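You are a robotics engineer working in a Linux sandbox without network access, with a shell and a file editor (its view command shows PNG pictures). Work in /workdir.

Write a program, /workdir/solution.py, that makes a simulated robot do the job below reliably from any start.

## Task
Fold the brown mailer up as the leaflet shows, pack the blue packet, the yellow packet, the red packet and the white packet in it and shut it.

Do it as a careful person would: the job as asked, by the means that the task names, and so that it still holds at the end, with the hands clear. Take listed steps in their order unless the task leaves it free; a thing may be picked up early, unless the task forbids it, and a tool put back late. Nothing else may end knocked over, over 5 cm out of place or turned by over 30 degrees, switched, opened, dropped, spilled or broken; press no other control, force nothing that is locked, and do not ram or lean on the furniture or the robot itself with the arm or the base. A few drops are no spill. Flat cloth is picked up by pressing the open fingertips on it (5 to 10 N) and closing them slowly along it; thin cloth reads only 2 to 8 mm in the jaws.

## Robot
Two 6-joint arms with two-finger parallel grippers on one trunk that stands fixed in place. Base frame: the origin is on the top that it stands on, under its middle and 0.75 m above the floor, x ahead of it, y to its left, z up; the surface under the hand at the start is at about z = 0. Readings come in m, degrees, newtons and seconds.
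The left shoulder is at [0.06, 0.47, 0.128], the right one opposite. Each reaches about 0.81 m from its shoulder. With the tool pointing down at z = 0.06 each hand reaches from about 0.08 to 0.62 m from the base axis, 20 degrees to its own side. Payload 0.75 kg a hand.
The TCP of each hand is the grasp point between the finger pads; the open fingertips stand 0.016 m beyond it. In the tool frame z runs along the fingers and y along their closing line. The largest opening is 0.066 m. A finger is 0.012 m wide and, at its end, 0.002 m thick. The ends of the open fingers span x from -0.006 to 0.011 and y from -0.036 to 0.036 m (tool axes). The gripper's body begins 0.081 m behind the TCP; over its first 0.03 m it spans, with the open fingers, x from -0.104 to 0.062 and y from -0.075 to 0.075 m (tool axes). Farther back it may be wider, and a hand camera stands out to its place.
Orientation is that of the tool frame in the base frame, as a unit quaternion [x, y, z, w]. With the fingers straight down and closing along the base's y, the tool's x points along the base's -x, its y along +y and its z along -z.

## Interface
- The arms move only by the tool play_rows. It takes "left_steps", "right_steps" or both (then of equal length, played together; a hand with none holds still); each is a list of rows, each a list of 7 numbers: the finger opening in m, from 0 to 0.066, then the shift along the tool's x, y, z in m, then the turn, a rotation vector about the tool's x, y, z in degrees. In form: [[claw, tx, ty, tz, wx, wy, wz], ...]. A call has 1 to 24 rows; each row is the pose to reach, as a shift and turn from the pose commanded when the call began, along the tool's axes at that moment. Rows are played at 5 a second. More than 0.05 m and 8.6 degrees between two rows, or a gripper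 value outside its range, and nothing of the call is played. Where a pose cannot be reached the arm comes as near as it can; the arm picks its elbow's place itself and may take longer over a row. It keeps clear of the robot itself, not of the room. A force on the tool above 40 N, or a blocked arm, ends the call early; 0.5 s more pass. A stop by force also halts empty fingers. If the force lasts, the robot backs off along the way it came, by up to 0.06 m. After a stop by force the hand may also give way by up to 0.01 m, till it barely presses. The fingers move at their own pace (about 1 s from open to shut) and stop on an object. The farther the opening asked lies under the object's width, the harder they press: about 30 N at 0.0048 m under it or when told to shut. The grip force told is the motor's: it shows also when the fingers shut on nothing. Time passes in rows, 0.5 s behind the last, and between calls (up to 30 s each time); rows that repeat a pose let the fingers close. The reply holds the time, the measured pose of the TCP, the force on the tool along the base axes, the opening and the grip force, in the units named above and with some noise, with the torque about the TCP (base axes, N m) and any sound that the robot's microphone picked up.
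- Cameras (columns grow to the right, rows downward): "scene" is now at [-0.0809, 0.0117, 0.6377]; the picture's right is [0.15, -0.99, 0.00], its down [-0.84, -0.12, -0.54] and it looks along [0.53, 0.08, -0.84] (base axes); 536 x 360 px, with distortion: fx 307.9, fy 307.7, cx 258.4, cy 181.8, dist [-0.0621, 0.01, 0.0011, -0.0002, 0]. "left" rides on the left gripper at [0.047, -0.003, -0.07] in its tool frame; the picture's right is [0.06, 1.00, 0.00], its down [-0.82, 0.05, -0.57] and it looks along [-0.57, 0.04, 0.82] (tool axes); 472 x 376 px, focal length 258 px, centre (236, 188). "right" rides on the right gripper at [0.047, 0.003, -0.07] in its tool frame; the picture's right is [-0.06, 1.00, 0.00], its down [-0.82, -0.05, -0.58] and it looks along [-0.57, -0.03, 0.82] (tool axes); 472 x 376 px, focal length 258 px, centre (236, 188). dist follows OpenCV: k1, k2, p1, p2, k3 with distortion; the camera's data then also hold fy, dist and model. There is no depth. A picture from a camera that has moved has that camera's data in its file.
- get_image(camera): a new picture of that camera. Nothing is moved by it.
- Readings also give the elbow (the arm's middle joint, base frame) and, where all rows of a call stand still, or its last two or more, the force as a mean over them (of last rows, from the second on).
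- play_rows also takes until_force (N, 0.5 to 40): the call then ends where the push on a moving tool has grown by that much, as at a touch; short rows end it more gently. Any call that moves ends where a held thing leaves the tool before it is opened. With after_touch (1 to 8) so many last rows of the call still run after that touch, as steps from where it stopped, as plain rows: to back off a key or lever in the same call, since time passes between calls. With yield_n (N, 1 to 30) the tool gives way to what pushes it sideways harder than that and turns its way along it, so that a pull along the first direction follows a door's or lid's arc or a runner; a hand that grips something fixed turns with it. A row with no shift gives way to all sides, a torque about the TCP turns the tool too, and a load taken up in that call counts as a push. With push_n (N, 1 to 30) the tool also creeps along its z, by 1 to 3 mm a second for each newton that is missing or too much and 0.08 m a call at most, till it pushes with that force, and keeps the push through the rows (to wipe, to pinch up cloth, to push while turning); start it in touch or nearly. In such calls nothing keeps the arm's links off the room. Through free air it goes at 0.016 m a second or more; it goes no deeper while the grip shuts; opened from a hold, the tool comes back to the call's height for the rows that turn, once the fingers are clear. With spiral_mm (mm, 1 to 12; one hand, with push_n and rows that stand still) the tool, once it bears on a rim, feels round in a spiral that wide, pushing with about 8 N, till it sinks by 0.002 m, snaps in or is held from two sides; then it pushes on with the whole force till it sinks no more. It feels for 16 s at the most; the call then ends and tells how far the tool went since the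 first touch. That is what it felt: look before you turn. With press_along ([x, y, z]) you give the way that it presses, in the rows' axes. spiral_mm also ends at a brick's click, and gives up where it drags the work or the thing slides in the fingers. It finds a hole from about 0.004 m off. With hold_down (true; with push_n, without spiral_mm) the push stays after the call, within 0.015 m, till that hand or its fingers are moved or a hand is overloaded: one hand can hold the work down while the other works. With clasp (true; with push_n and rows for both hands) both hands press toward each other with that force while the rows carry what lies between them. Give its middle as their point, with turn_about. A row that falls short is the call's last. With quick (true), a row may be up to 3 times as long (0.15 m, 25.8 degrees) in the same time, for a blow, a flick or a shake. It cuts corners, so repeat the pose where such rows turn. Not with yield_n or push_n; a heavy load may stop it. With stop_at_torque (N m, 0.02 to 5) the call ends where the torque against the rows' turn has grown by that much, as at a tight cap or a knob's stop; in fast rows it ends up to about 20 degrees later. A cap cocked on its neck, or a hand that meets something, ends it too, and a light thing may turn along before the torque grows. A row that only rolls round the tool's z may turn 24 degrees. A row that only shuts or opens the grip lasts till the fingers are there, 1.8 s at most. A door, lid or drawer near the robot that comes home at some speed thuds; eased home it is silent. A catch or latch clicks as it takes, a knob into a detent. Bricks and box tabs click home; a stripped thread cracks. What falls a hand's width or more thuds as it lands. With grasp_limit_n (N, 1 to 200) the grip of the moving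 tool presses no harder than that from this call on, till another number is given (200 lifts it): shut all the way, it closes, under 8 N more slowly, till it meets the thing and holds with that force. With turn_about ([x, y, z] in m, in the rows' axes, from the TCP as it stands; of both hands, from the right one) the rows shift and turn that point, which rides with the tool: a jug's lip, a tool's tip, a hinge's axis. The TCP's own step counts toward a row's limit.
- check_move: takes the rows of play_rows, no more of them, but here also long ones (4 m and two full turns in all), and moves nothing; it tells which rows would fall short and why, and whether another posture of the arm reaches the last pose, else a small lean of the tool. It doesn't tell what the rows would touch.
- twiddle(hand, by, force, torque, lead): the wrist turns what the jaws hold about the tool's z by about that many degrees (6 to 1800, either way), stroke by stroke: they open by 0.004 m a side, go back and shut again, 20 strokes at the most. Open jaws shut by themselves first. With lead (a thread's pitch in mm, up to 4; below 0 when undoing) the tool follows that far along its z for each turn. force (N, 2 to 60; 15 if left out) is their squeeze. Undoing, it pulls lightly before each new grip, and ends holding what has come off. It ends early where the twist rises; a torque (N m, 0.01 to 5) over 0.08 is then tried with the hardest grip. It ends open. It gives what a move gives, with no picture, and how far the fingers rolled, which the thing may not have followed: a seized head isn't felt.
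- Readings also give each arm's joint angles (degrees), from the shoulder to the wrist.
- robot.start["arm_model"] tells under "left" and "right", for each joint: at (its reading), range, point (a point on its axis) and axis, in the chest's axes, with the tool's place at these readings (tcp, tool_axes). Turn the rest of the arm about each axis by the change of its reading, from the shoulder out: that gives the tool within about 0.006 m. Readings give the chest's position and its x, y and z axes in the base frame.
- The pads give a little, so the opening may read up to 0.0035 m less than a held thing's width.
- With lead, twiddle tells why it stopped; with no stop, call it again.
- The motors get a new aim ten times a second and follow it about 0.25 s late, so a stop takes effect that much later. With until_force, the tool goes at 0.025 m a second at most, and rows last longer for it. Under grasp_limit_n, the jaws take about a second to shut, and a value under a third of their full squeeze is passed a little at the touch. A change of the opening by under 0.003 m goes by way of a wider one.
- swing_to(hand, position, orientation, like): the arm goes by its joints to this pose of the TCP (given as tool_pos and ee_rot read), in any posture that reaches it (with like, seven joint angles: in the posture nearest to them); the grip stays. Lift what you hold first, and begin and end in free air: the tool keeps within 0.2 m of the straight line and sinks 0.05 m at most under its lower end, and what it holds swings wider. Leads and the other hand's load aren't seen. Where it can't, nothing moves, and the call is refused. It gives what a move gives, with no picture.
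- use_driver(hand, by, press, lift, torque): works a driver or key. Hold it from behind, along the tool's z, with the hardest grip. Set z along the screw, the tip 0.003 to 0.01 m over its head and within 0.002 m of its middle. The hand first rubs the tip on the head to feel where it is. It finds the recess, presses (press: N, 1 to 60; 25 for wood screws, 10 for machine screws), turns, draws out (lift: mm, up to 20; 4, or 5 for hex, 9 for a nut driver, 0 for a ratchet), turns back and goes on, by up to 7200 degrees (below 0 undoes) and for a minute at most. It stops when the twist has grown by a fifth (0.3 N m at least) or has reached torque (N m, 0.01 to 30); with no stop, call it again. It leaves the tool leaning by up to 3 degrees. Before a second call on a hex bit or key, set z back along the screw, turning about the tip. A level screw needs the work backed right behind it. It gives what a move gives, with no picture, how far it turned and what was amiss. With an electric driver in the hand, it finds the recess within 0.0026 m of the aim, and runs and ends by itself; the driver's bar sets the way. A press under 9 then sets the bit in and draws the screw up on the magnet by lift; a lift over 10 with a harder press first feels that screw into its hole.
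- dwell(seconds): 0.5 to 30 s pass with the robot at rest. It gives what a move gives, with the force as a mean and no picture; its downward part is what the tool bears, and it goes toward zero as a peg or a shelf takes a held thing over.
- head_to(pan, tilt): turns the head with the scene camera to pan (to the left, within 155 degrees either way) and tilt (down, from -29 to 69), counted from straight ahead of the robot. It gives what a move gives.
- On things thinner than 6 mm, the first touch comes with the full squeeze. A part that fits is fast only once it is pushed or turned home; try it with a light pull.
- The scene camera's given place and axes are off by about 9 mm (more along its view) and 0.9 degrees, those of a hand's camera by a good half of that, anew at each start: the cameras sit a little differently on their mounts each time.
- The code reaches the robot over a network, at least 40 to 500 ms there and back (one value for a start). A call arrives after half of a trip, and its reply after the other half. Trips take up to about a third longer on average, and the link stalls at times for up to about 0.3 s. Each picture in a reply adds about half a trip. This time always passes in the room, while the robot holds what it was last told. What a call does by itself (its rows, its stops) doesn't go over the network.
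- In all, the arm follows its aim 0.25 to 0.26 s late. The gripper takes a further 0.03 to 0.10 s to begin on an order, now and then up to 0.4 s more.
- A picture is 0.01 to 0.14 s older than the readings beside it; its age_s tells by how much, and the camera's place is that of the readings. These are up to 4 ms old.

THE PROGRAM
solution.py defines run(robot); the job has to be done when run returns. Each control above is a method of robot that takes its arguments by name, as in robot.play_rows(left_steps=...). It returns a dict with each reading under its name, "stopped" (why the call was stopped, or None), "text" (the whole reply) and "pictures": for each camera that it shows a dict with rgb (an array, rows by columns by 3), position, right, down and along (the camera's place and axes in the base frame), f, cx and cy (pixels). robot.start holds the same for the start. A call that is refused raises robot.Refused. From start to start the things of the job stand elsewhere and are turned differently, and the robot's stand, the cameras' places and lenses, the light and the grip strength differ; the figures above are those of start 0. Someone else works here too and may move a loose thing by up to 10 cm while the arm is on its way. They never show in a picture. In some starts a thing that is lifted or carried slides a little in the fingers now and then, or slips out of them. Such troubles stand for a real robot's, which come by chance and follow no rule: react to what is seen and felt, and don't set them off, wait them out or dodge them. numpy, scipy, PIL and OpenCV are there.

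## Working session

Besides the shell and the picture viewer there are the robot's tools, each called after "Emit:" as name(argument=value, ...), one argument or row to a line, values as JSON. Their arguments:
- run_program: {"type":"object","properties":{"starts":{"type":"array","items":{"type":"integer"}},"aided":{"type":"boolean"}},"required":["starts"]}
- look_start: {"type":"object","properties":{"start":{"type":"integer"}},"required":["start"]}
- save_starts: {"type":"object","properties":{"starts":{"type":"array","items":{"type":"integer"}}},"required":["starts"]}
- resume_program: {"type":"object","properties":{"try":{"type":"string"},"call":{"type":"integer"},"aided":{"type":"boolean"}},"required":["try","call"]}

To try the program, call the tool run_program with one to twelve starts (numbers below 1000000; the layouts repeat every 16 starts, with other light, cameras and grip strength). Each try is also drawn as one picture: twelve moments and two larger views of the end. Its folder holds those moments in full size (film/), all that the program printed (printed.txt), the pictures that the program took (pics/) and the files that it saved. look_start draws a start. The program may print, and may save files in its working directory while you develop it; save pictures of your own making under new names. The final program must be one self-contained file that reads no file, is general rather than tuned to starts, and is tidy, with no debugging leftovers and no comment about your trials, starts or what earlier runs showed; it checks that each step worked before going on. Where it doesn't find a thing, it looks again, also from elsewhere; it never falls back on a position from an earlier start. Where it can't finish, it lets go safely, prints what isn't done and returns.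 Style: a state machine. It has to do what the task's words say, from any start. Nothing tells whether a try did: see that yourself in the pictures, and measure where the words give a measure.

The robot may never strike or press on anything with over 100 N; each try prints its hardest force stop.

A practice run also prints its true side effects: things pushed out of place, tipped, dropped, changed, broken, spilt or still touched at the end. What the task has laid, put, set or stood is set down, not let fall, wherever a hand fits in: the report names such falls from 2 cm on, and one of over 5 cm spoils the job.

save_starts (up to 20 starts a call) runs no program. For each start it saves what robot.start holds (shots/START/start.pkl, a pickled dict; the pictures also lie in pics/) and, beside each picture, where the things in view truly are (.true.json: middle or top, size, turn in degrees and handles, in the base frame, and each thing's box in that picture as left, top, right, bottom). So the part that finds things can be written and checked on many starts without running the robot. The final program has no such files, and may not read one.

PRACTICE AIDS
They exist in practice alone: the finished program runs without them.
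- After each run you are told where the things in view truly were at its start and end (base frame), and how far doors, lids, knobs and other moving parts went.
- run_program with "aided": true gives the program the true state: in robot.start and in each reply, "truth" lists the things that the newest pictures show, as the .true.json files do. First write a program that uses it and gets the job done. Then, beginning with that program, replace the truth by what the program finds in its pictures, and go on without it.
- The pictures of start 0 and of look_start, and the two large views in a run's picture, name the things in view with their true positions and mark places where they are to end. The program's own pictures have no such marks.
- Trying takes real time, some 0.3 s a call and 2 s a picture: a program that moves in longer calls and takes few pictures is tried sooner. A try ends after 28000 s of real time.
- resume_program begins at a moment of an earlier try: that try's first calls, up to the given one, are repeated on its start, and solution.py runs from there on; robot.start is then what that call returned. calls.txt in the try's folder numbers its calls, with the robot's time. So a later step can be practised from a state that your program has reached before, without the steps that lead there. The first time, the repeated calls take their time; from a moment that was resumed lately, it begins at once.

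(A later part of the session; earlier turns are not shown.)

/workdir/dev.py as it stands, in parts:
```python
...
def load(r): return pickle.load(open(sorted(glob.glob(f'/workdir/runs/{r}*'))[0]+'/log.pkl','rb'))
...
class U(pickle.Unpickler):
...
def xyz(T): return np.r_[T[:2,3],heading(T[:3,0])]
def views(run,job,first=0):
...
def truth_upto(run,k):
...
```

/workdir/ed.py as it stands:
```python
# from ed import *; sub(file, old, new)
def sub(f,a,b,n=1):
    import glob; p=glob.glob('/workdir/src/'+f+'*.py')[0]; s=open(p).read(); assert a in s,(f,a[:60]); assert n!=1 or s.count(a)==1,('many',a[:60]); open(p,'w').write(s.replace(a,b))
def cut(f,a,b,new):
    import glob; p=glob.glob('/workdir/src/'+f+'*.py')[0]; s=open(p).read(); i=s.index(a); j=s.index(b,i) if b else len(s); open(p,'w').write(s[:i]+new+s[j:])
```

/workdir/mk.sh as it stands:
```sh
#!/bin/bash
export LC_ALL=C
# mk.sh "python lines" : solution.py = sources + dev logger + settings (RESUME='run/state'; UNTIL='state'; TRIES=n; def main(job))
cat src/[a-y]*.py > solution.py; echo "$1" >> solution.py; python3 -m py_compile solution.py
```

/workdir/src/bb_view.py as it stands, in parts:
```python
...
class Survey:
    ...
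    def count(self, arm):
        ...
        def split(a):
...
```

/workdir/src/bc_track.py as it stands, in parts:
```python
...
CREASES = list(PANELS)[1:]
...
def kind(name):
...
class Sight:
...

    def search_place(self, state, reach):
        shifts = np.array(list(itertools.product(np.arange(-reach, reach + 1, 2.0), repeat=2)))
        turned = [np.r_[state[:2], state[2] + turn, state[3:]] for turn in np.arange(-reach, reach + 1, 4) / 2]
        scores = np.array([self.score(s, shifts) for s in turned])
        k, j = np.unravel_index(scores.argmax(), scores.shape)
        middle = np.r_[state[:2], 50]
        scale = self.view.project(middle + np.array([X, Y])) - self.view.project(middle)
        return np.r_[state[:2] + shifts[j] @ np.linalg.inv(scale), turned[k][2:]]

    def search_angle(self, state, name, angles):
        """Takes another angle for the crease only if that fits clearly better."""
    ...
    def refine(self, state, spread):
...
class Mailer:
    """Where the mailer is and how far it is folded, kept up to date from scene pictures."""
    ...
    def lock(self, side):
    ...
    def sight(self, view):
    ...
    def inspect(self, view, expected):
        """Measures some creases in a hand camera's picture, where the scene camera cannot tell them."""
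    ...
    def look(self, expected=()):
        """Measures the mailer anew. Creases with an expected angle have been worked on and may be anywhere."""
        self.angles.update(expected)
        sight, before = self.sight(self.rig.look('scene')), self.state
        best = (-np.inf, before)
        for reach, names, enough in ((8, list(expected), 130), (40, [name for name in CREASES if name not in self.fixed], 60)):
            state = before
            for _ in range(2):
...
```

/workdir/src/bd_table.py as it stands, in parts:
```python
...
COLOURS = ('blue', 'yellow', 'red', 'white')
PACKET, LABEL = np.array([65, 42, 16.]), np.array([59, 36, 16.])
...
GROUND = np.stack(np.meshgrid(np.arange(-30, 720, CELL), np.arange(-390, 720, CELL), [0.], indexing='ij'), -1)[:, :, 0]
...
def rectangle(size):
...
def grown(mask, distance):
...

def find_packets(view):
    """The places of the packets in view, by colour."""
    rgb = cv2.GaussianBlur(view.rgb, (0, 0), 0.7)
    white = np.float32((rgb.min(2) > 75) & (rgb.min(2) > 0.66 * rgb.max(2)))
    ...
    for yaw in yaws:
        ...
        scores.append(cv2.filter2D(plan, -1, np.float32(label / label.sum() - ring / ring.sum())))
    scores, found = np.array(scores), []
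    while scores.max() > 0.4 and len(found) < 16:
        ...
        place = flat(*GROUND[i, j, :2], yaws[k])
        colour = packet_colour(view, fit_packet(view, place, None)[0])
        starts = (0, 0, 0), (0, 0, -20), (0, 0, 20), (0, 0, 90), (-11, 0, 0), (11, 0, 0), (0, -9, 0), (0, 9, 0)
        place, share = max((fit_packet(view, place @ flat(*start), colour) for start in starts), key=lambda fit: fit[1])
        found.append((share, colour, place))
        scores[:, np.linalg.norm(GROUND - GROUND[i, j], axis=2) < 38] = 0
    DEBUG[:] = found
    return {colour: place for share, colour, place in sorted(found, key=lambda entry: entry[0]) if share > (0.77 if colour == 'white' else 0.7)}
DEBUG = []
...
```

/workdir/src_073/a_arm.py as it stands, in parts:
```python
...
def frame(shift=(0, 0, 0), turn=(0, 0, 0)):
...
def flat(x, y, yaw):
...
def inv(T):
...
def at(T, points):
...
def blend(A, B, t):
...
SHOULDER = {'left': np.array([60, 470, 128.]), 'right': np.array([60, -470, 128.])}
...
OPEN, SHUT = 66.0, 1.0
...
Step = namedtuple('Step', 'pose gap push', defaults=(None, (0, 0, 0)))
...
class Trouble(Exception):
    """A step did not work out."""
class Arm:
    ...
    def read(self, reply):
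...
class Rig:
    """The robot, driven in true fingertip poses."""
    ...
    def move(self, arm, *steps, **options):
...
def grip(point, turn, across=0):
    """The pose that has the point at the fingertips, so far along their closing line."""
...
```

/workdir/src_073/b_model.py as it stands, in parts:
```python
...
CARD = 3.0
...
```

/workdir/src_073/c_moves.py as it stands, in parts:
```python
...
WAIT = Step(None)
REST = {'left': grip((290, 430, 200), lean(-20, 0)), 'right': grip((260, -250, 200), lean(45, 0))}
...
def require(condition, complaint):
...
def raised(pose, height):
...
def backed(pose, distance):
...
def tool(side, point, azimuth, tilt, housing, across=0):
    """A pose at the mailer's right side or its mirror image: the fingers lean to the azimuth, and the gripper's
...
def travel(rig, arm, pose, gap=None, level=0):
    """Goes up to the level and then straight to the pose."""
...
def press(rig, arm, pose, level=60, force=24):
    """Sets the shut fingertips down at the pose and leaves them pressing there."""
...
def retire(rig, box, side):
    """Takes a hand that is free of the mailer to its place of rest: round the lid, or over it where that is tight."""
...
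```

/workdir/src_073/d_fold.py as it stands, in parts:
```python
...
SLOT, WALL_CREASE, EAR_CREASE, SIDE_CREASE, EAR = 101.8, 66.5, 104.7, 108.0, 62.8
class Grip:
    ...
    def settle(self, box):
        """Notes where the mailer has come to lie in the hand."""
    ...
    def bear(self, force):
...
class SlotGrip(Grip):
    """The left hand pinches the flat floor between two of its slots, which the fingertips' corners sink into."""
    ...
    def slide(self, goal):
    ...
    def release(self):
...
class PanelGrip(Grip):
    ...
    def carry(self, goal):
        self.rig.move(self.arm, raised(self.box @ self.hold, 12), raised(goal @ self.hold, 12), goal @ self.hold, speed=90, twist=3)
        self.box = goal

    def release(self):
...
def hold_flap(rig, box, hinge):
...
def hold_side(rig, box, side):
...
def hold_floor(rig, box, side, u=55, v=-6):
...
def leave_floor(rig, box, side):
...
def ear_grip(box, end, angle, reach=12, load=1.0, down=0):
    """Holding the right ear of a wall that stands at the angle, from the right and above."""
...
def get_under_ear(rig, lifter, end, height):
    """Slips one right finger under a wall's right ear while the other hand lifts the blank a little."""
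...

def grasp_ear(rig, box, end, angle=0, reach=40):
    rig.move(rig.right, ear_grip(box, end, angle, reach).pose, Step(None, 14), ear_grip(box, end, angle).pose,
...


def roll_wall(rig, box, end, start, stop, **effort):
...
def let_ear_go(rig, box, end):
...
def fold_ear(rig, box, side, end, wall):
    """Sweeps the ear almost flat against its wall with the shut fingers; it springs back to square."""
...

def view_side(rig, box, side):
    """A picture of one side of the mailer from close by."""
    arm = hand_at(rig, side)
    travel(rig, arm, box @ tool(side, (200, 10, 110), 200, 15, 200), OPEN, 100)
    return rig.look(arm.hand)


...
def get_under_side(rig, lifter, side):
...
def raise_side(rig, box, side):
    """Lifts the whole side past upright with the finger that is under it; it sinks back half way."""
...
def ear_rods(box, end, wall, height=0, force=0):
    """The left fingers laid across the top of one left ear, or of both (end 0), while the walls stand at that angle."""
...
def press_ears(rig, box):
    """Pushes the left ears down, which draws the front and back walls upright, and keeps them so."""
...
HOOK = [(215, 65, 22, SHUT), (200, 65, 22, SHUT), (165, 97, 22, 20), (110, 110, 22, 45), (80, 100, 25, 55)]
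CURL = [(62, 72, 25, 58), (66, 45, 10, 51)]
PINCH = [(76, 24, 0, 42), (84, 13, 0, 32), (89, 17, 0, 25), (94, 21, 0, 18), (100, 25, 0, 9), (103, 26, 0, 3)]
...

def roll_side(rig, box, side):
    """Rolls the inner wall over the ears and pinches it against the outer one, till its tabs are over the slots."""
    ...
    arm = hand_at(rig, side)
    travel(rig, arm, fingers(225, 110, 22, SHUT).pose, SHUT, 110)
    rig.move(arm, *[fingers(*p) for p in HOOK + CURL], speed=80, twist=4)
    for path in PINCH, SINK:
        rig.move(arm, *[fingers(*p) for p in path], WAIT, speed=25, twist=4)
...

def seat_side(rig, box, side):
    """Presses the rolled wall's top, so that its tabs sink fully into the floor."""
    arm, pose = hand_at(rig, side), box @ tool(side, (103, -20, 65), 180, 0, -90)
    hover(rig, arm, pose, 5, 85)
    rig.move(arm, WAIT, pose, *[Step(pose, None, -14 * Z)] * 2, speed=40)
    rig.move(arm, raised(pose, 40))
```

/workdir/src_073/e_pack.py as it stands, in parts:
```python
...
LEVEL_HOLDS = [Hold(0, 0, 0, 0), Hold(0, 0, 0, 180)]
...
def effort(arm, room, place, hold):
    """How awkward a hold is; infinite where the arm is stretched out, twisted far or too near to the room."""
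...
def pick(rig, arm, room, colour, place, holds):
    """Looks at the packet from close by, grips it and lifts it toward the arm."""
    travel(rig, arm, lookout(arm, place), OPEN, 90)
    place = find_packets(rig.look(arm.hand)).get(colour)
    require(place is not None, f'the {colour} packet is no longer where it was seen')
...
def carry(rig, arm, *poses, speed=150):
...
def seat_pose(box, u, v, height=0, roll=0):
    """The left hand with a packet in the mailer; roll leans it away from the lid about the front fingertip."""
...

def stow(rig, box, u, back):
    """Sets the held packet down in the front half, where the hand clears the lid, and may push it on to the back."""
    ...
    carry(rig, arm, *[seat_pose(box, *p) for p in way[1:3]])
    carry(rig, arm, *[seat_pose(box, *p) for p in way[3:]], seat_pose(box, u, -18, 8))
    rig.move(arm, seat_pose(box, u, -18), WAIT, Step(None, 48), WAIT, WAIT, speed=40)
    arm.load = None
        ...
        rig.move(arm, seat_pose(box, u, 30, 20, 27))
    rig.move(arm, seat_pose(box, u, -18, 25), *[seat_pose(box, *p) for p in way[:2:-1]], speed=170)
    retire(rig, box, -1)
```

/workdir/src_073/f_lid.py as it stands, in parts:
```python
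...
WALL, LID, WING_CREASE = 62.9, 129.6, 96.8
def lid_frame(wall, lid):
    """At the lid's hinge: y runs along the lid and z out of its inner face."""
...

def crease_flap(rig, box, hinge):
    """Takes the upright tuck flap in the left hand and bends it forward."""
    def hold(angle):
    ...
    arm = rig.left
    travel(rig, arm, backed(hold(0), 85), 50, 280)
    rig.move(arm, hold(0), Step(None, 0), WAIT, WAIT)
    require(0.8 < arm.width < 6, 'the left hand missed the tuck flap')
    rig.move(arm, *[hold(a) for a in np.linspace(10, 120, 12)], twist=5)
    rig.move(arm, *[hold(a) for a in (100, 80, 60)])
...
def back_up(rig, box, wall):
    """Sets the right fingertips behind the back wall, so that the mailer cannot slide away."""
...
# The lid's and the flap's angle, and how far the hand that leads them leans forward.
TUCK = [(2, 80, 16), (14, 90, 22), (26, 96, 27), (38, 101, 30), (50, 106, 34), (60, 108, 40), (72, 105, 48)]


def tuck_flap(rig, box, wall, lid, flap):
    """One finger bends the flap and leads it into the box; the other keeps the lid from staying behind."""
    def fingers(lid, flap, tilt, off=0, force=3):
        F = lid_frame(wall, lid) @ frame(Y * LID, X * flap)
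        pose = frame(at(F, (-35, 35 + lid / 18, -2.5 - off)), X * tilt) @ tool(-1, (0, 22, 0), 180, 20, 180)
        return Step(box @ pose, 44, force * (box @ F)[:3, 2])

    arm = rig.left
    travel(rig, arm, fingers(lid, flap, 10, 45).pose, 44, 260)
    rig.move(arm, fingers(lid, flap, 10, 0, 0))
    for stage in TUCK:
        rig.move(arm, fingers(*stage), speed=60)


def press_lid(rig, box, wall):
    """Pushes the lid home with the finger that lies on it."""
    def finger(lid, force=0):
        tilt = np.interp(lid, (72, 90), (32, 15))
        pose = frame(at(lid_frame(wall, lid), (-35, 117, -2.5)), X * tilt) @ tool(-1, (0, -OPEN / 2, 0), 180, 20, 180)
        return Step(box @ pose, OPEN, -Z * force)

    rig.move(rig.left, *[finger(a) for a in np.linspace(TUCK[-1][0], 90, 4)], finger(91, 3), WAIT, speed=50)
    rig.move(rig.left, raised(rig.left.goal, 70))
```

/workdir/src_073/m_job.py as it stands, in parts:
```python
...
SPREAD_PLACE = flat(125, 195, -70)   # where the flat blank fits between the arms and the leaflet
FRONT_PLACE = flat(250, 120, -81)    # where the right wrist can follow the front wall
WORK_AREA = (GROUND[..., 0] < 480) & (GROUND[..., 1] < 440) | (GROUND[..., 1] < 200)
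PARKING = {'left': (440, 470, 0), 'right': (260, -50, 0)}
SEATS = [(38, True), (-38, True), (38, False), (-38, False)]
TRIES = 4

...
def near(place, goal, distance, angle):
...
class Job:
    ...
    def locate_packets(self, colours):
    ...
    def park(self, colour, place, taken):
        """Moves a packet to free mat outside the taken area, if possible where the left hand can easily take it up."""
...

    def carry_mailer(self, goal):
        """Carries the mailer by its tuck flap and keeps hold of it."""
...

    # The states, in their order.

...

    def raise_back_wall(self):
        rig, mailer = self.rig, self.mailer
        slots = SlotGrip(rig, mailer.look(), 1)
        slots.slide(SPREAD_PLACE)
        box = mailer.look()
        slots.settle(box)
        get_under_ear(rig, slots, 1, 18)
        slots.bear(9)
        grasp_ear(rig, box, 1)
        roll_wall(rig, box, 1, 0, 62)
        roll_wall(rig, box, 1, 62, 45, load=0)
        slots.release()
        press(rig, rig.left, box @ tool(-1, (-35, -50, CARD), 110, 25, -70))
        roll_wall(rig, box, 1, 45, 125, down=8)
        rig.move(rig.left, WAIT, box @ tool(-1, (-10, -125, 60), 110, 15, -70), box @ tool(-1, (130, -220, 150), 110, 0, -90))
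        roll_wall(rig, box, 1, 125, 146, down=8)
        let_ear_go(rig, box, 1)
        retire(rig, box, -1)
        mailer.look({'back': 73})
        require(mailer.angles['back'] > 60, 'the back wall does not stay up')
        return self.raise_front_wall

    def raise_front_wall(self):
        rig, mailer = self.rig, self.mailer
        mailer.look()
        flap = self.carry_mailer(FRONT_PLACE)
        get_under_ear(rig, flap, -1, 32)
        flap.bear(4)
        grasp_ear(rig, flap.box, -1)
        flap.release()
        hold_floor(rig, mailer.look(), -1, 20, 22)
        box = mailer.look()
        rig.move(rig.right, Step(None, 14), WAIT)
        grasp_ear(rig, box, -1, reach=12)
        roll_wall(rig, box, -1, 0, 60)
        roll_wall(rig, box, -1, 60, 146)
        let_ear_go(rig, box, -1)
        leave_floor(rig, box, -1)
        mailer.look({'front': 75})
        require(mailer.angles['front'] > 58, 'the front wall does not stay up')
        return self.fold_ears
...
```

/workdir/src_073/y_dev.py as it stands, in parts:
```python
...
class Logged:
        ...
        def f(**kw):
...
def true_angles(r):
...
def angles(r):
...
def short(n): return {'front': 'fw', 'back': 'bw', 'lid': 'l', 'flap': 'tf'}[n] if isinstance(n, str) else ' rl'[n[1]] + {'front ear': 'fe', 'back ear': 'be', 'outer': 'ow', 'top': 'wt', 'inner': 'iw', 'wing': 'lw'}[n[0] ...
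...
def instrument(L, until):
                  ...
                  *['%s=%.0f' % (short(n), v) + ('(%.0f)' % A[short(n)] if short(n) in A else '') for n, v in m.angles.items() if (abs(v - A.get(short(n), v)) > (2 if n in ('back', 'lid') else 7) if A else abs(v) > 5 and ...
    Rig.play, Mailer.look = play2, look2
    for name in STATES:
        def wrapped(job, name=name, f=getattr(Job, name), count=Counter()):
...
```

```bash
cd /workdir && cat > e.py <<'E'
from ed import *
# estimator
cut('bc_',"    def search_place","        scores = np.array([self.score(s, shifts)",'''    def search_place(self, state, reach, leans):
        """Tries other places and turns, each with the back wall leaning by so much more or less."""
        shifts = np.array(list(itertools.product(np.arange(-reach, reach + 1, 2.0 if reach < 20 else 3.0), repeat=2)))
        turned = [state + np.r_[0, 0, turn, [change * (name == 'back') for name in CREASES]]
                  for turn in np.arange(-reach, reach + 1, 4) / 2 for change in leans]
''')
cut('bc_',"        best = (-np.inf, before)",None,'''        leans = (0,) if self.fixed or self.angles['back'] < 8 else (-12, -8, -4, 0, 4, 8)
        found = []
        for state, handicap in ((before, 0), (sight.search_place(before, 60, (0,)), 12)):
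            for _ in range(2):
                state = sight.search_place(state, 8, leans)
                for name in expected:
                    state = sight.search_angle(state, name, np.arange(-20, 112, 3 if name == 'back' else 6))
            spread = [0.1 if name in self.fixed else 4 if abs(a) > 8 or name in expected else 0.4 for name, a in zip(CREASES, state[3:])]
            state = sight.refine(state, np.r_[30, 30, 10, spread])
            found.append((sight.score(state)[0] - handicap, state))
        score, state = max(found, key=lambda entry: entry[0])
        self.quality = score
        if score < 70:
            raise Trouble('the mailer cannot be made out')
        self.box, self.angles = flat(*state[:3]), dict(zip(CREASES, state[3:]))
        return self.box

    def recheck(self, *names):
        return self.look({name: self.angles[name] for name in names})
''')
# packets
cut('bd_',"def find_packets","    rgb = cv2",'''def find_packets(view, guesses=()):
    """The places of the packets in view, by colour; guesses are further places to try."""
''')
cut('bd_',"    scores, found = np.array(scores), []","        colour = packet_colour","""    scores, candidates, found = np.array(scores), list(guesses), []
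    while scores.max() > 0.4 and len(candidates) < 18:
        k, i, j = np.unravel_index(scores.argmax(), scores.shape)
        candidates.append(flat(*GROUND[i, j, :2], yaws[k]))
        scores[:, np.linalg.norm(GROUND - GROUND[i, j], axis=2) < 38] = 0
    for place in candidates:
""")
sub('bd_',"""        found.append((share, colour, place))
        scores[:, np.linalg.norm(GROUND - GROUND[i, j], axis=2) < 38] = 0
""","        found.append((share, colour, place))\n")
sub('e_',"find_packets(rig.look(arm.hand)).get","find_packets(rig.look(arm.hand), [place]).get")
sub('e_',"def stow(rig, box, u, back):","def stow(rig, box, u, back, height):")
sub('e_',"seat_pose(box, u, -18, 8))","seat_pose(box, u, -18, height + 8))")
sub('e_',"rig.move(arm, seat_pose(box, u, -18), WAIT","rig.move(arm, seat_pose(box, u, -18, height), WAIT")
sub('e_',"seat_pose(box, u, -18, 25)","seat_pose(box, u, -18, height + 25)")
sub('e_',"def stow",'''def free_seat(places):
    """For packets at these places in the mailer: the next one's column, whether it goes to the back, and its height."""
    def room(u):
        corners = [at(place, rectangle(PACKET)) for place in places]
        return min([c[:, 1].min() for c in corners if c[:, 0].min() < u + 35 and c[:, 0].max() > u - 35], default=WALL_CREASE)

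    u = max((39, -39, 48, -48), key=room)
    if room(u) > 7:
        return u, room(u) == WALL_CREASE, 0
    return np.clip(min(places, key=lambda place: abs(place[1, 3] + 18))[0, 3], -48, 48), False, PACKET[2]


def stow''')
# folding
sub('d_',"""        self.rig.move(self.arm, raised(self.box @ self.hold, 12), raised(goal @ self.hold, 12), goal @ self.hold, speed=90, twist=3)
""","""        self.rig.move(self.arm, raised(self.box @ self.hold, 12), raised(goal @ self.hold, 12), goal @ self.hold, speed=90, twist=3)
""")
sub('d_',"def grasp_ear",'''def reach_ear(rig, box, end, angle):
    """Comes up to the right ear of a wall that stands off the table already."""
    travel(rig, rig.right, ear_grip(box, end, angle, 100).pose, 26, 100)


def grasp_ear''')
sub('d_',"def roll_side(rig, box, side):","def roll_side(rig, box, side, curled):")
cut('d_',"    travel(rig, arm, fingers(225, 110","    for path in PINCH","""    path = [fingers(*p) for p in (CUP if curled else HOOK) + CURL]
    travel(rig, arm, backed(path[0].pose, 50), path[0].gap, 110)
    rig.move(arm, *path, speed=80, twist=4)
""")
sub('d_',"CURL = [","CUP = [(130, 92, 55, OPEN), (108, 83, 55, OPEN), (86, 81, 40, 62)]  # for a side that is partly rolled already\nCURL = [")
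sub('d_',"def seat_side(rig, box, side):","def seat_side(rig, box, side, v, force):")
sub('d_',"(103, -20, 65)","(103, v, 65)")
sub('d_',"-14 * Z)] * 2","-force * Z)] * 2")
sub('d_','''def view_side(rig, box, side):''','''def view_side(rig, box, side, height):''')
sub('d_',"(200, 10, 110), 200, 15, 200), OPEN, 100)","(160 + height / 3, 10, height), 195, 15, 195), OPEN, 100)")
# lid
sub('f_',"def crease_flap(rig, box, hinge):","def crease_flap(rig, box, hinge, start):")
sub('f_',"Takes the upright tuck flap","Takes the tuck flap")
sub('f_',"backed(hold(0), 85)","backed(hold(start), 85)")
sub('f_',"rig.move(arm, hold(0),","rig.move(arm, hold(start),")
sub('f_',"np.linspace(10, 120, 12)","np.linspace(start + 10, 120, 12)")
cut('f_',"def tuck_flap",None,'''def tuck_flap(rig, box, wall, lid, flap):
    """One finger bends the flap and leads it into the box; the other keeps the lid from staying behind."""
    def fingers(lid, flap, tilt, off=0, force=3):
        F = lid_frame(np.interp(lid, (2, 26), (wall, 90)), lid) @ frame(Y * LID, X * flap)
        pose = frame(at(F, (-35, 35 + lid / 18, -2.5 - off)), X * tilt) @ tool(-1, (0, 22, 0), 180, 20, 180)
        return Step(box @ pose, 44, force * (box @ F)[:3, 2])

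    arm = rig.left
    first = [np.interp(lid, TUCK[:, 0], column) for column in TUCK.T]
    travel(rig, arm, fingers(lid, flap, first[2] - 6, 45).pose, 44, 260)
    rig.move(arm, fingers(lid, flap, first[2] - 6, 0, 0))
    for stage in [first, *TUCK[TUCK[:, 0] > first[0]]]:
        rig.move(arm, fingers(*stage), speed=60)


def press_lid(rig, box):
    """Takes the leading finger off the flap and pushes the lid home with the one that lies on it."""
    def finger(lid, tilt, gap, force=2):
        pose = frame(at(lid_frame(90, lid), (-35, 104, -2)), X * tilt) @ tool(-1, (0, -gap / 2, 0), 180, 20, 180)
        return Step(box @ pose, gap, -Z * force)

    rig.move(rig.left, finger(74, 34, 44), finger(76, 20, 44), finger(79, 15, OPEN), speed=50, twist=4)
    rig.move(rig.left, finger(84, 15, OPEN), finger(90, 15, OPEN), finger(91, 15, OPEN, 6), WAIT, speed=25)
    rig.move(rig.left, raised(rig.left.goal, 70))
''')
sub('f_',"TUCK = [(2, 80, 16), (14, 90, 22), (26, 96, 27), (38, 101, 30), (50, 106, 34), (60, 108, 40), (72, 105, 48)]","TUCK = np.array([(2, 80, 16), (14, 90, 22), (26, 96, 27), (38, 101, 30), (50, 106, 34), (60, 108, 40), (72, 105, 48)])")
# job
sub('m_',"SEATS = [(38, True), (-38, True), (38, False), (-38, False)]\nTRIES = 4","INSIDE = np.array([90, 60])\nTRIES = 6")
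cut('m_',"    def carry_mailer","    # The states",'''    def bring(self, grip, goal):
        """Carries the mailer to the goal with this grip on it, and keeps hold of it."""
        mailer = self.mailer
        grip.settle(mailer.look())
        for _ in range(3):
            if not near(mailer.box, goal, 9, 3.5):
                mailer.box = blend(mailer.box, goal, 0.6)
                grip.carry(goal)
                grip.settle(mailer.look())
                require(grip.arm.width > 0.9, 'the mailer slipped out of the fingers')
        require(near(mailer.box, goal, 18, 7), 'the mailer did not follow the hand')
        return grip

    def take_by_flap(self, goal):
        return self.bring(hold_flap(self.rig, self.mailer.box, self.mailer.hinge), goal)

    def take_by_side(self, side):
        return self.bring(hold_side(self.rig, self.mailer.box, side), self.site)

    def roll_side(self, side):
        mailer = self.mailer
        curled = mailer.angles['top', side] + mailer.angles['inner', side] > 50
        mailer.angles.update({('top', side): 45, ('inner', side): 55})
        self.rig.heard = ''
        roll_side(self.rig, mailer.box, side, curled)

    def lock_side(self, side):
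        rig, mailer = self.rig, self.mailer
        for v, force in ((-20, 14), (5, 18), (-35, 20)):
            if rig.heard.count('click') < 2:
                seat_side(rig, mailer.box, side, v, force)
        require('click' in rig.heard, 'the tabs did not click into the floor')
        mailer.lock(side)
        retire(rig, mailer.box, side)

    def fold_wing(self, side):
        rig, mailer, wing = self.rig, self.mailer, ('wing', side)
        mailer.recheck(wing)
        if mailer.angles[wing] < 78:
            wall = self.take_by_side(-side)
            fold_wing(rig, mailer.box, side, mailer.hinge)
            retire(rig, mailer.box, side)
            wall.release()
            mailer.look({wing: 90})
        require(mailer.angles[wing] >= 78, 'a wing of the lid does not stay folded')

    def note_packed(self, guesses=()):
        """Notes which packets lie in the mailer, and where."""
        box = self.mailer.look()
        for colour, place in find_packets(self.rig.look('scene'), [box @ guess for guess in guesses]).items():
            if np.all(np.abs(at(inv(box), place[:3, 3])[:2]) < INSIDE):
                self.packed[colour] = inv(box) @ place

    def lid_is_shut(self):
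        rig, mailer = self.rig, self.mailer
        mailer.inspect(view_side(rig, mailer.box, -1, 200), {name: mailer.angles[name] for name in ('lid', 'flap')})
        travel(rig, rig.left, REST['left'])
        return mailer.angles['back'] + mailer.angles['lid'] > 175

''')
cut('m_',"    def raise_back_wall","\n\ndef run",'''    def raise_back_wall(self):
        rig, mailer = self.rig, self.mailer
        mailer.recheck('back')
        start = mailer.angles['back']
        if start > 66:
            return self.raise_front_wall
        slots = SlotGrip(rig, mailer.box, 1)
        slots.slide(SPREAD_PLACE)
        box = mailer.look()
        slots.settle(box)
        if start < 25:
            get_under_ear(rig, slots, 1, 18)
        else:
            reach_ear(rig, box, 1, start)
        slots.bear(9)
        grasp_ear(rig, box, 1, start)
        roll_wall(rig, box, 1, start, 62)
        roll_wall(rig, box, 1, 62, 45, load=0)
        slots.release()
        press(rig, rig.left, box @ tool(-1, (-35, -50, CARD), 110, 25, -70))
        roll_wall(rig, box, 1, 45, 125, down=8)
        rig.move(rig.left, WAIT, box @ tool(-1, (-10, -125, 60), 110, 15, -70), box @ tool(-1, (130, -220, 150), 110, 0, -90))
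        roll_wall(rig, box, 1, 125, 146, down=8)
        let_ear_go(rig, box, 1)
        retire(rig, box, -1)
        mailer.look({'back': 73})
        require(mailer.angles['back'] > 62, 'the back wall does not stay up')
        return self.raise_front_wall

    def raise_front_wall(self):
        rig, mailer = self.rig, self.mailer
        mailer.recheck('front')
        start = mailer.angles['front']
        flap = self.take_by_flap(FRONT_PLACE)
        if start < 25:
            get_under_ear(rig, flap, -1, 32)
        else:
            reach_ear(rig, flap.box, -1, start)
        flap.bear(4)
        grasp_ear(rig, flap.box, -1, start)
        flap.release()
        hold_floor(rig, mailer.look(), -1, 20, 22)
        box = mailer.look()
        rig.move(rig.right, Step(None, 14), WAIT)
        grasp_ear(rig, box, -1, start, reach=12)
        roll_wall(rig, box, -1, start, 60)
        roll_wall(rig, box, -1, 60, 146)
        let_ear_go(rig, box, -1)
        leave_floor(rig, box, -1)
        mailer.look({'front': 75})
        require(mailer.angles['front'] > 58, 'the front wall does not stay up')
        return self.fold_ears

    def fold_ears(self):
        rig, mailer = self.rig, self.mailer
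        if not near(mailer.look(), self.site, 18, 7):
            self.take_by_flap(self.site).release()
        for side in (1, -1):
            ears = {(wall + ' ear', side): (wall, end) for wall, end in (('front', -1), ('back', 1))
                    if mailer.angles[wall + ' ear', side] < 68}
            if ears:
                hold_floor(rig, mailer.look(), -side)
                box = mailer.look()
                for wall, end in ears.values():
                    fold_ear(rig, box, side, end, np.clip(mailer.angles[wall], 62, 74))
                mailer.inspect(view_side(rig, box, side, 110), dict.fromkeys(ears, 88))
                retire(rig, box, side)
                leave_floor(rig, box, -side)
                require(all(mailer.angles[ear] >= 68 for ear in ears), 'an ear does not stay folded')
        return self.roll_right_wall

    def roll_right_wall(self):
        rig, mailer, outer = self.rig, self.mailer, ('outer', 1)
        if outer in mailer.fixed:
            return self.roll_left_wall
        mailer.recheck(outer, ('top', 1), ('inner', 1))
        if mailer.angles[outer] < 30:
            flap = self.take_by_flap(self.site)
            get_under_side(rig, flap, 1)
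            flap.bear(3)
            flap.release()
            hold_floor(rig, mailer.look({outer: 8}), -1)
            raise_side(rig, mailer.look(), 1)
            leave_floor(rig, mailer.box, -1)
            mailer.look({outer: 45})
            require(mailer.angles[outer] >= 30, 'the right wall was not lifted')
        box = mailer.box
        press_ears(rig, box)
        for wall in (95, 98, 101):
            mailer.look({'back': 85, 'front': 85})
            if mailer.angles['back'] > 85.5:
                break
            rig.move(rig.left, *[ear_rods(box, 0, wall, (wall - 92) / 3, 8)] * 2)
        self.roll_side(1)
        rig.move(rig.left, raised(rig.left.goal, 40))
        retire(rig, box, -1)
        self.lock_side(1)
        return self.roll_left_wall

    def roll_left_wall(self):
        rig, mailer, outer = self.rig, self.mailer, ('outer', -1)
        if outer in mailer.fixed:
            return self.pack
        mailer.recheck(outer, ('top', -1), ('inner', -1))
        wall = self.take_by_side(1)
        if mailer.angles[outer] < 30:
            get_under_side(rig, wall, -1)
            wall.bear(6)
            raise_side(rig, mailer.look({outer: 8}), -1)
            mailer.look({outer: 45})
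            require(mailer.angles[outer] >= 30, 'the left wall was not lifted')
        self.roll_side(-1)
        self.lock_side(-1)
        wall.release()
        return self.pack

    def pack(self):
        rig = self.rig
        self.note_packed()
        while len(self.packed) < len(COLOURS):
            packets = self.locate_packets([colour for colour in COLOURS if colour not in self.packed])
            colour, place = min(packets.items(), key=lambda entry: entry[1][0, 3])
            hold = LEVEL_HOLDS[int(place[:3, 0] @ (place[:3, 3] - SHOULDER['left']) < 0)]
            if effort(rig.left, self.room, place, hold) > 60:
                self.park(colour, place, grown(WORK_AREA, 12))
                continue
            pick(rig, rig.left, self.room, colour, place, LEVEL_HOLDS)
            u, back, height = free_seat(list(self.packed.values()))
            stow(rig, self.mailer.box, u, back, height)
            self.note_packed([flat(u, 34 if back else -20, 0)])
            require(colour in self.packed, f'the {colour} packet is not in the mailer')
        return self.fold_left_wing

    def fold_left_wing(self):
        self.fold_wing(-1)
        return self.fold_tuck_flap

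    def fold_tuck_flap(self):
        rig, mailer = self.rig, self.mailer
        mailer.recheck('flap')
        if mailer.angles['flap'] < 40:
            wall = self.take_by_side(1)
            crease_flap(rig, mailer.box, mailer.hinge, mailer.angles['flap'])
            retire(rig, mailer.box, -1)
            wall.release()
            mailer.look({'flap': 57})
        require(mailer.angles['flap'] >= 40, 'the tuck flap does not stay folded')
        return self.fold_right_wing

    def fold_right_wing(self):
        self.fold_wing(1)
        return self.shut_lid

    def shut_lid(self):
        rig, mailer = self.rig, self.mailer
        if mailer.angles['lid'] > 10 and self.lid_is_shut():
            return None
        back_up(rig, mailer.look(), mailer.angles['back'])
        box = mailer.look()
        wall, lid, flap = (mailer.angles[name] for name in ('back', 'lid', 'flap'))
        mailer.angles.update(back=90, lid=90, flap=88)
        if lid < 68:
            tuck_flap(rig, box, wall, lid, flap)
        else:
            travel(rig, rig.left, box @ tool(-1, (35, -50, 160), 180, 20, 180), 44)
        press_lid(rig, box)
        rig.move(rig.right, frame(box[:3, :3] @ (100, 8, 50)) @ rig.right.goal)
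        retire(rig, box, 1)
        require(self.lid_is_shut(), 'the lid does not stay shut')
        return None
''')
sub('y_',"    Rig.play, Mailer.look = play2, look2\n","""    insp = Mailer.inspect
    def insp2(m, view, expected):
        insp(m, view, expected); A = {k: v for n, kw, r in L.log for k, v in true_angles(r).items()}
        print(len(L.log) - 1, 'INSPECT', *['%s=%.0f(%.0f)' % (short(n), m.angles[n], A.get(short(n), -1)) for n in expected])
    Rig.play, Mailer.look, Mailer.inspect = play2, look2, insp2
""")
E
python3 e.py; ./mk.sh ""; cat > t1.py <<'E'
exec(open('dev.py').read()); import time,sys
for s in map(int,sys.argv[1:]):
    run='073_start%d'%s; j,first=U(open('runs/%s/raise_back_wall.st'%run,'rb')).load(); V=views(run,j,first); m=j.mailer; LOG=load(run); truth_upto(run,0); A={}; last=0; o=[]; t=time.time(); prev={}
    for line in open('runs/%s/out.txt'%run):
        if ' LOOK ' not in line or int(line.split()[0])<first: continue
        k=int(line.split()[0]); v=V[k]; j.rig.look=lambda c:v
        for n,kw,r in LOG[last:k+1]:
            A.update(true_angles(r))
            for x in r.get('truth',[]):
                if x['name']=='brown mailer': T=np.r_[1000*np.array(x['centre'][:2]),x['yaw']]
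        last=k
        if A.get('l',0)>20: break
        for side,c in ((1,'r'),(-1,'l')):
            if A.get(c+'wt',0)>70 and A.get(c+'iw',0)>80: m.lock(side)
        ex={}
        for n in CREASES:
            a=A.get(short(n),0)
            if abs(a-prev.get(n,0))>14 and n not in m.fixed:
                if 'ear' in kind(n): m.angles[n]=88 if a>70 else 0
                else: ex[n]=a+3
            prev[n]=a
        if 'raise_front' in line and not ex: ex={'front':m.angles['front']}
        if 'wing' in line or 'flap' in line: ex={**{n:m.angles[n] for n in ('flap',('wing',1),('wing',-1))},**ex}
        if 'roll_' in line: side=1 if 'right' in line else -1; ex={**{(n,side):m.angles[n,side] for n in ('outer','top','inner')},**ex}
        m.look(ex); e=xyz(m.box)-T; bad=['%s=%d(%d)'%(short(n),m.angles[n],A.get(short(n),0)) for n in ['back']+list(ex) if abs(m.angles[n]-A.get(short(n),0))>(3 if n=='back' else 9)]
        if abs(e).max()>5 or bad or m.quality<140: o.append('%d q%d %s %s'%(k,m.quality,e,' '.join(bad)))
        if ' pack ' in line or 'fold_wing' in line and not j.packed:
            F=find_packets(v,[m.box@flat(u,w,0) for u in (39,-39) for w in (34,-20)]); ins=[(c[0],round(max(s for s,k,p in DEBUG if k==c),2).item(),*xyz(inv(m.box)@F[c])[:2].round().tolist()) for c in F if F[c][1,3]<200]; o.append(str(ins))
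            if 'wing' in line: j.packed=1
    print(s,round(time.time()-t),'s',*o,sep='\n  ')
E
python3 t1.py 1 13 & python3 t1.py 4; wait
```

```text
1
  214
  s
  187 q132 [-0.1 -1.4 -0.2] 
  194 q135 [-0.2 -1.2 -1.1] 
  277 q186 [ 6.4 -1.5 -0.1] bw=66(60)
  []
  []
  [('y', 1.0, -34.0, 32.0)]
  [('b', 1.0, 39.0, -20.0), ('y', 1.0, -34.0, 32.0)]
  [('b', 1.0, 39.0, -20.0), ('y', 1.0, -34.0, 32.0)]
  [('b', 1.0, 39.0, -20.0), ('y', 1.0, -34.0, 35.0), ('r', 1.0, -36.0, -18.0)]
  465 q158 [-0.5 -1.  -0.3] tf=48(57)
  466 q176 [-0.3 -1.  -0.3] tf=46(57)
  469 q143 [-0.9 -1.4 -0.5] tf=46(57)
  480 q164 [-0.5 -0.5 -0.8] tf=46(57)
13
  216
  s
  295 q206 [7.9 0.6 0.1] bw=65(59)
  348 q182 [ 0.8  0.3 -0.4] low=41(88)
  []
  [('r', 1.0, 40.0, 33.0)]
  [('r', 1.0, 40.0, 33.0), ('y', 1.0, -35.0, 34.0)]
  [('r', 1.0, 41.0, 36.0), ('y', 1.0, -35.0, 34.0)]
  [('r', 1.0, 41.0, 36.0), ('y', 1.0, -35.0, 34.0)]
  [('r', 1.0, 41.0, 36.0), ('y', 1.0, -35.0, 34.0), ('b', 1.0, -40.0, -19.0)]
  485 q209 [ 0.1  0.1 -0.5] tf=46(58)
  486 q209 [ 0.2  0.1 -0.4] tf=47(58)Traceback (most recent call last):
  File "/workdir/t1.py", line 25, in <module>
    m.look(ex); e=xyz(m.box)-T; bad=['%s=%d(%d)'%(short(n),m.angles[n],A.get(short(n),0)) for n in ['back']+list(ex) if abs(m.angles[n]-A.get(short(n),0))>(3 if n=='back' else 9)]
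    ~~~~~~^^^^
  File "<string>", line 767, in look
Trouble: the mailer cannot be made out
```

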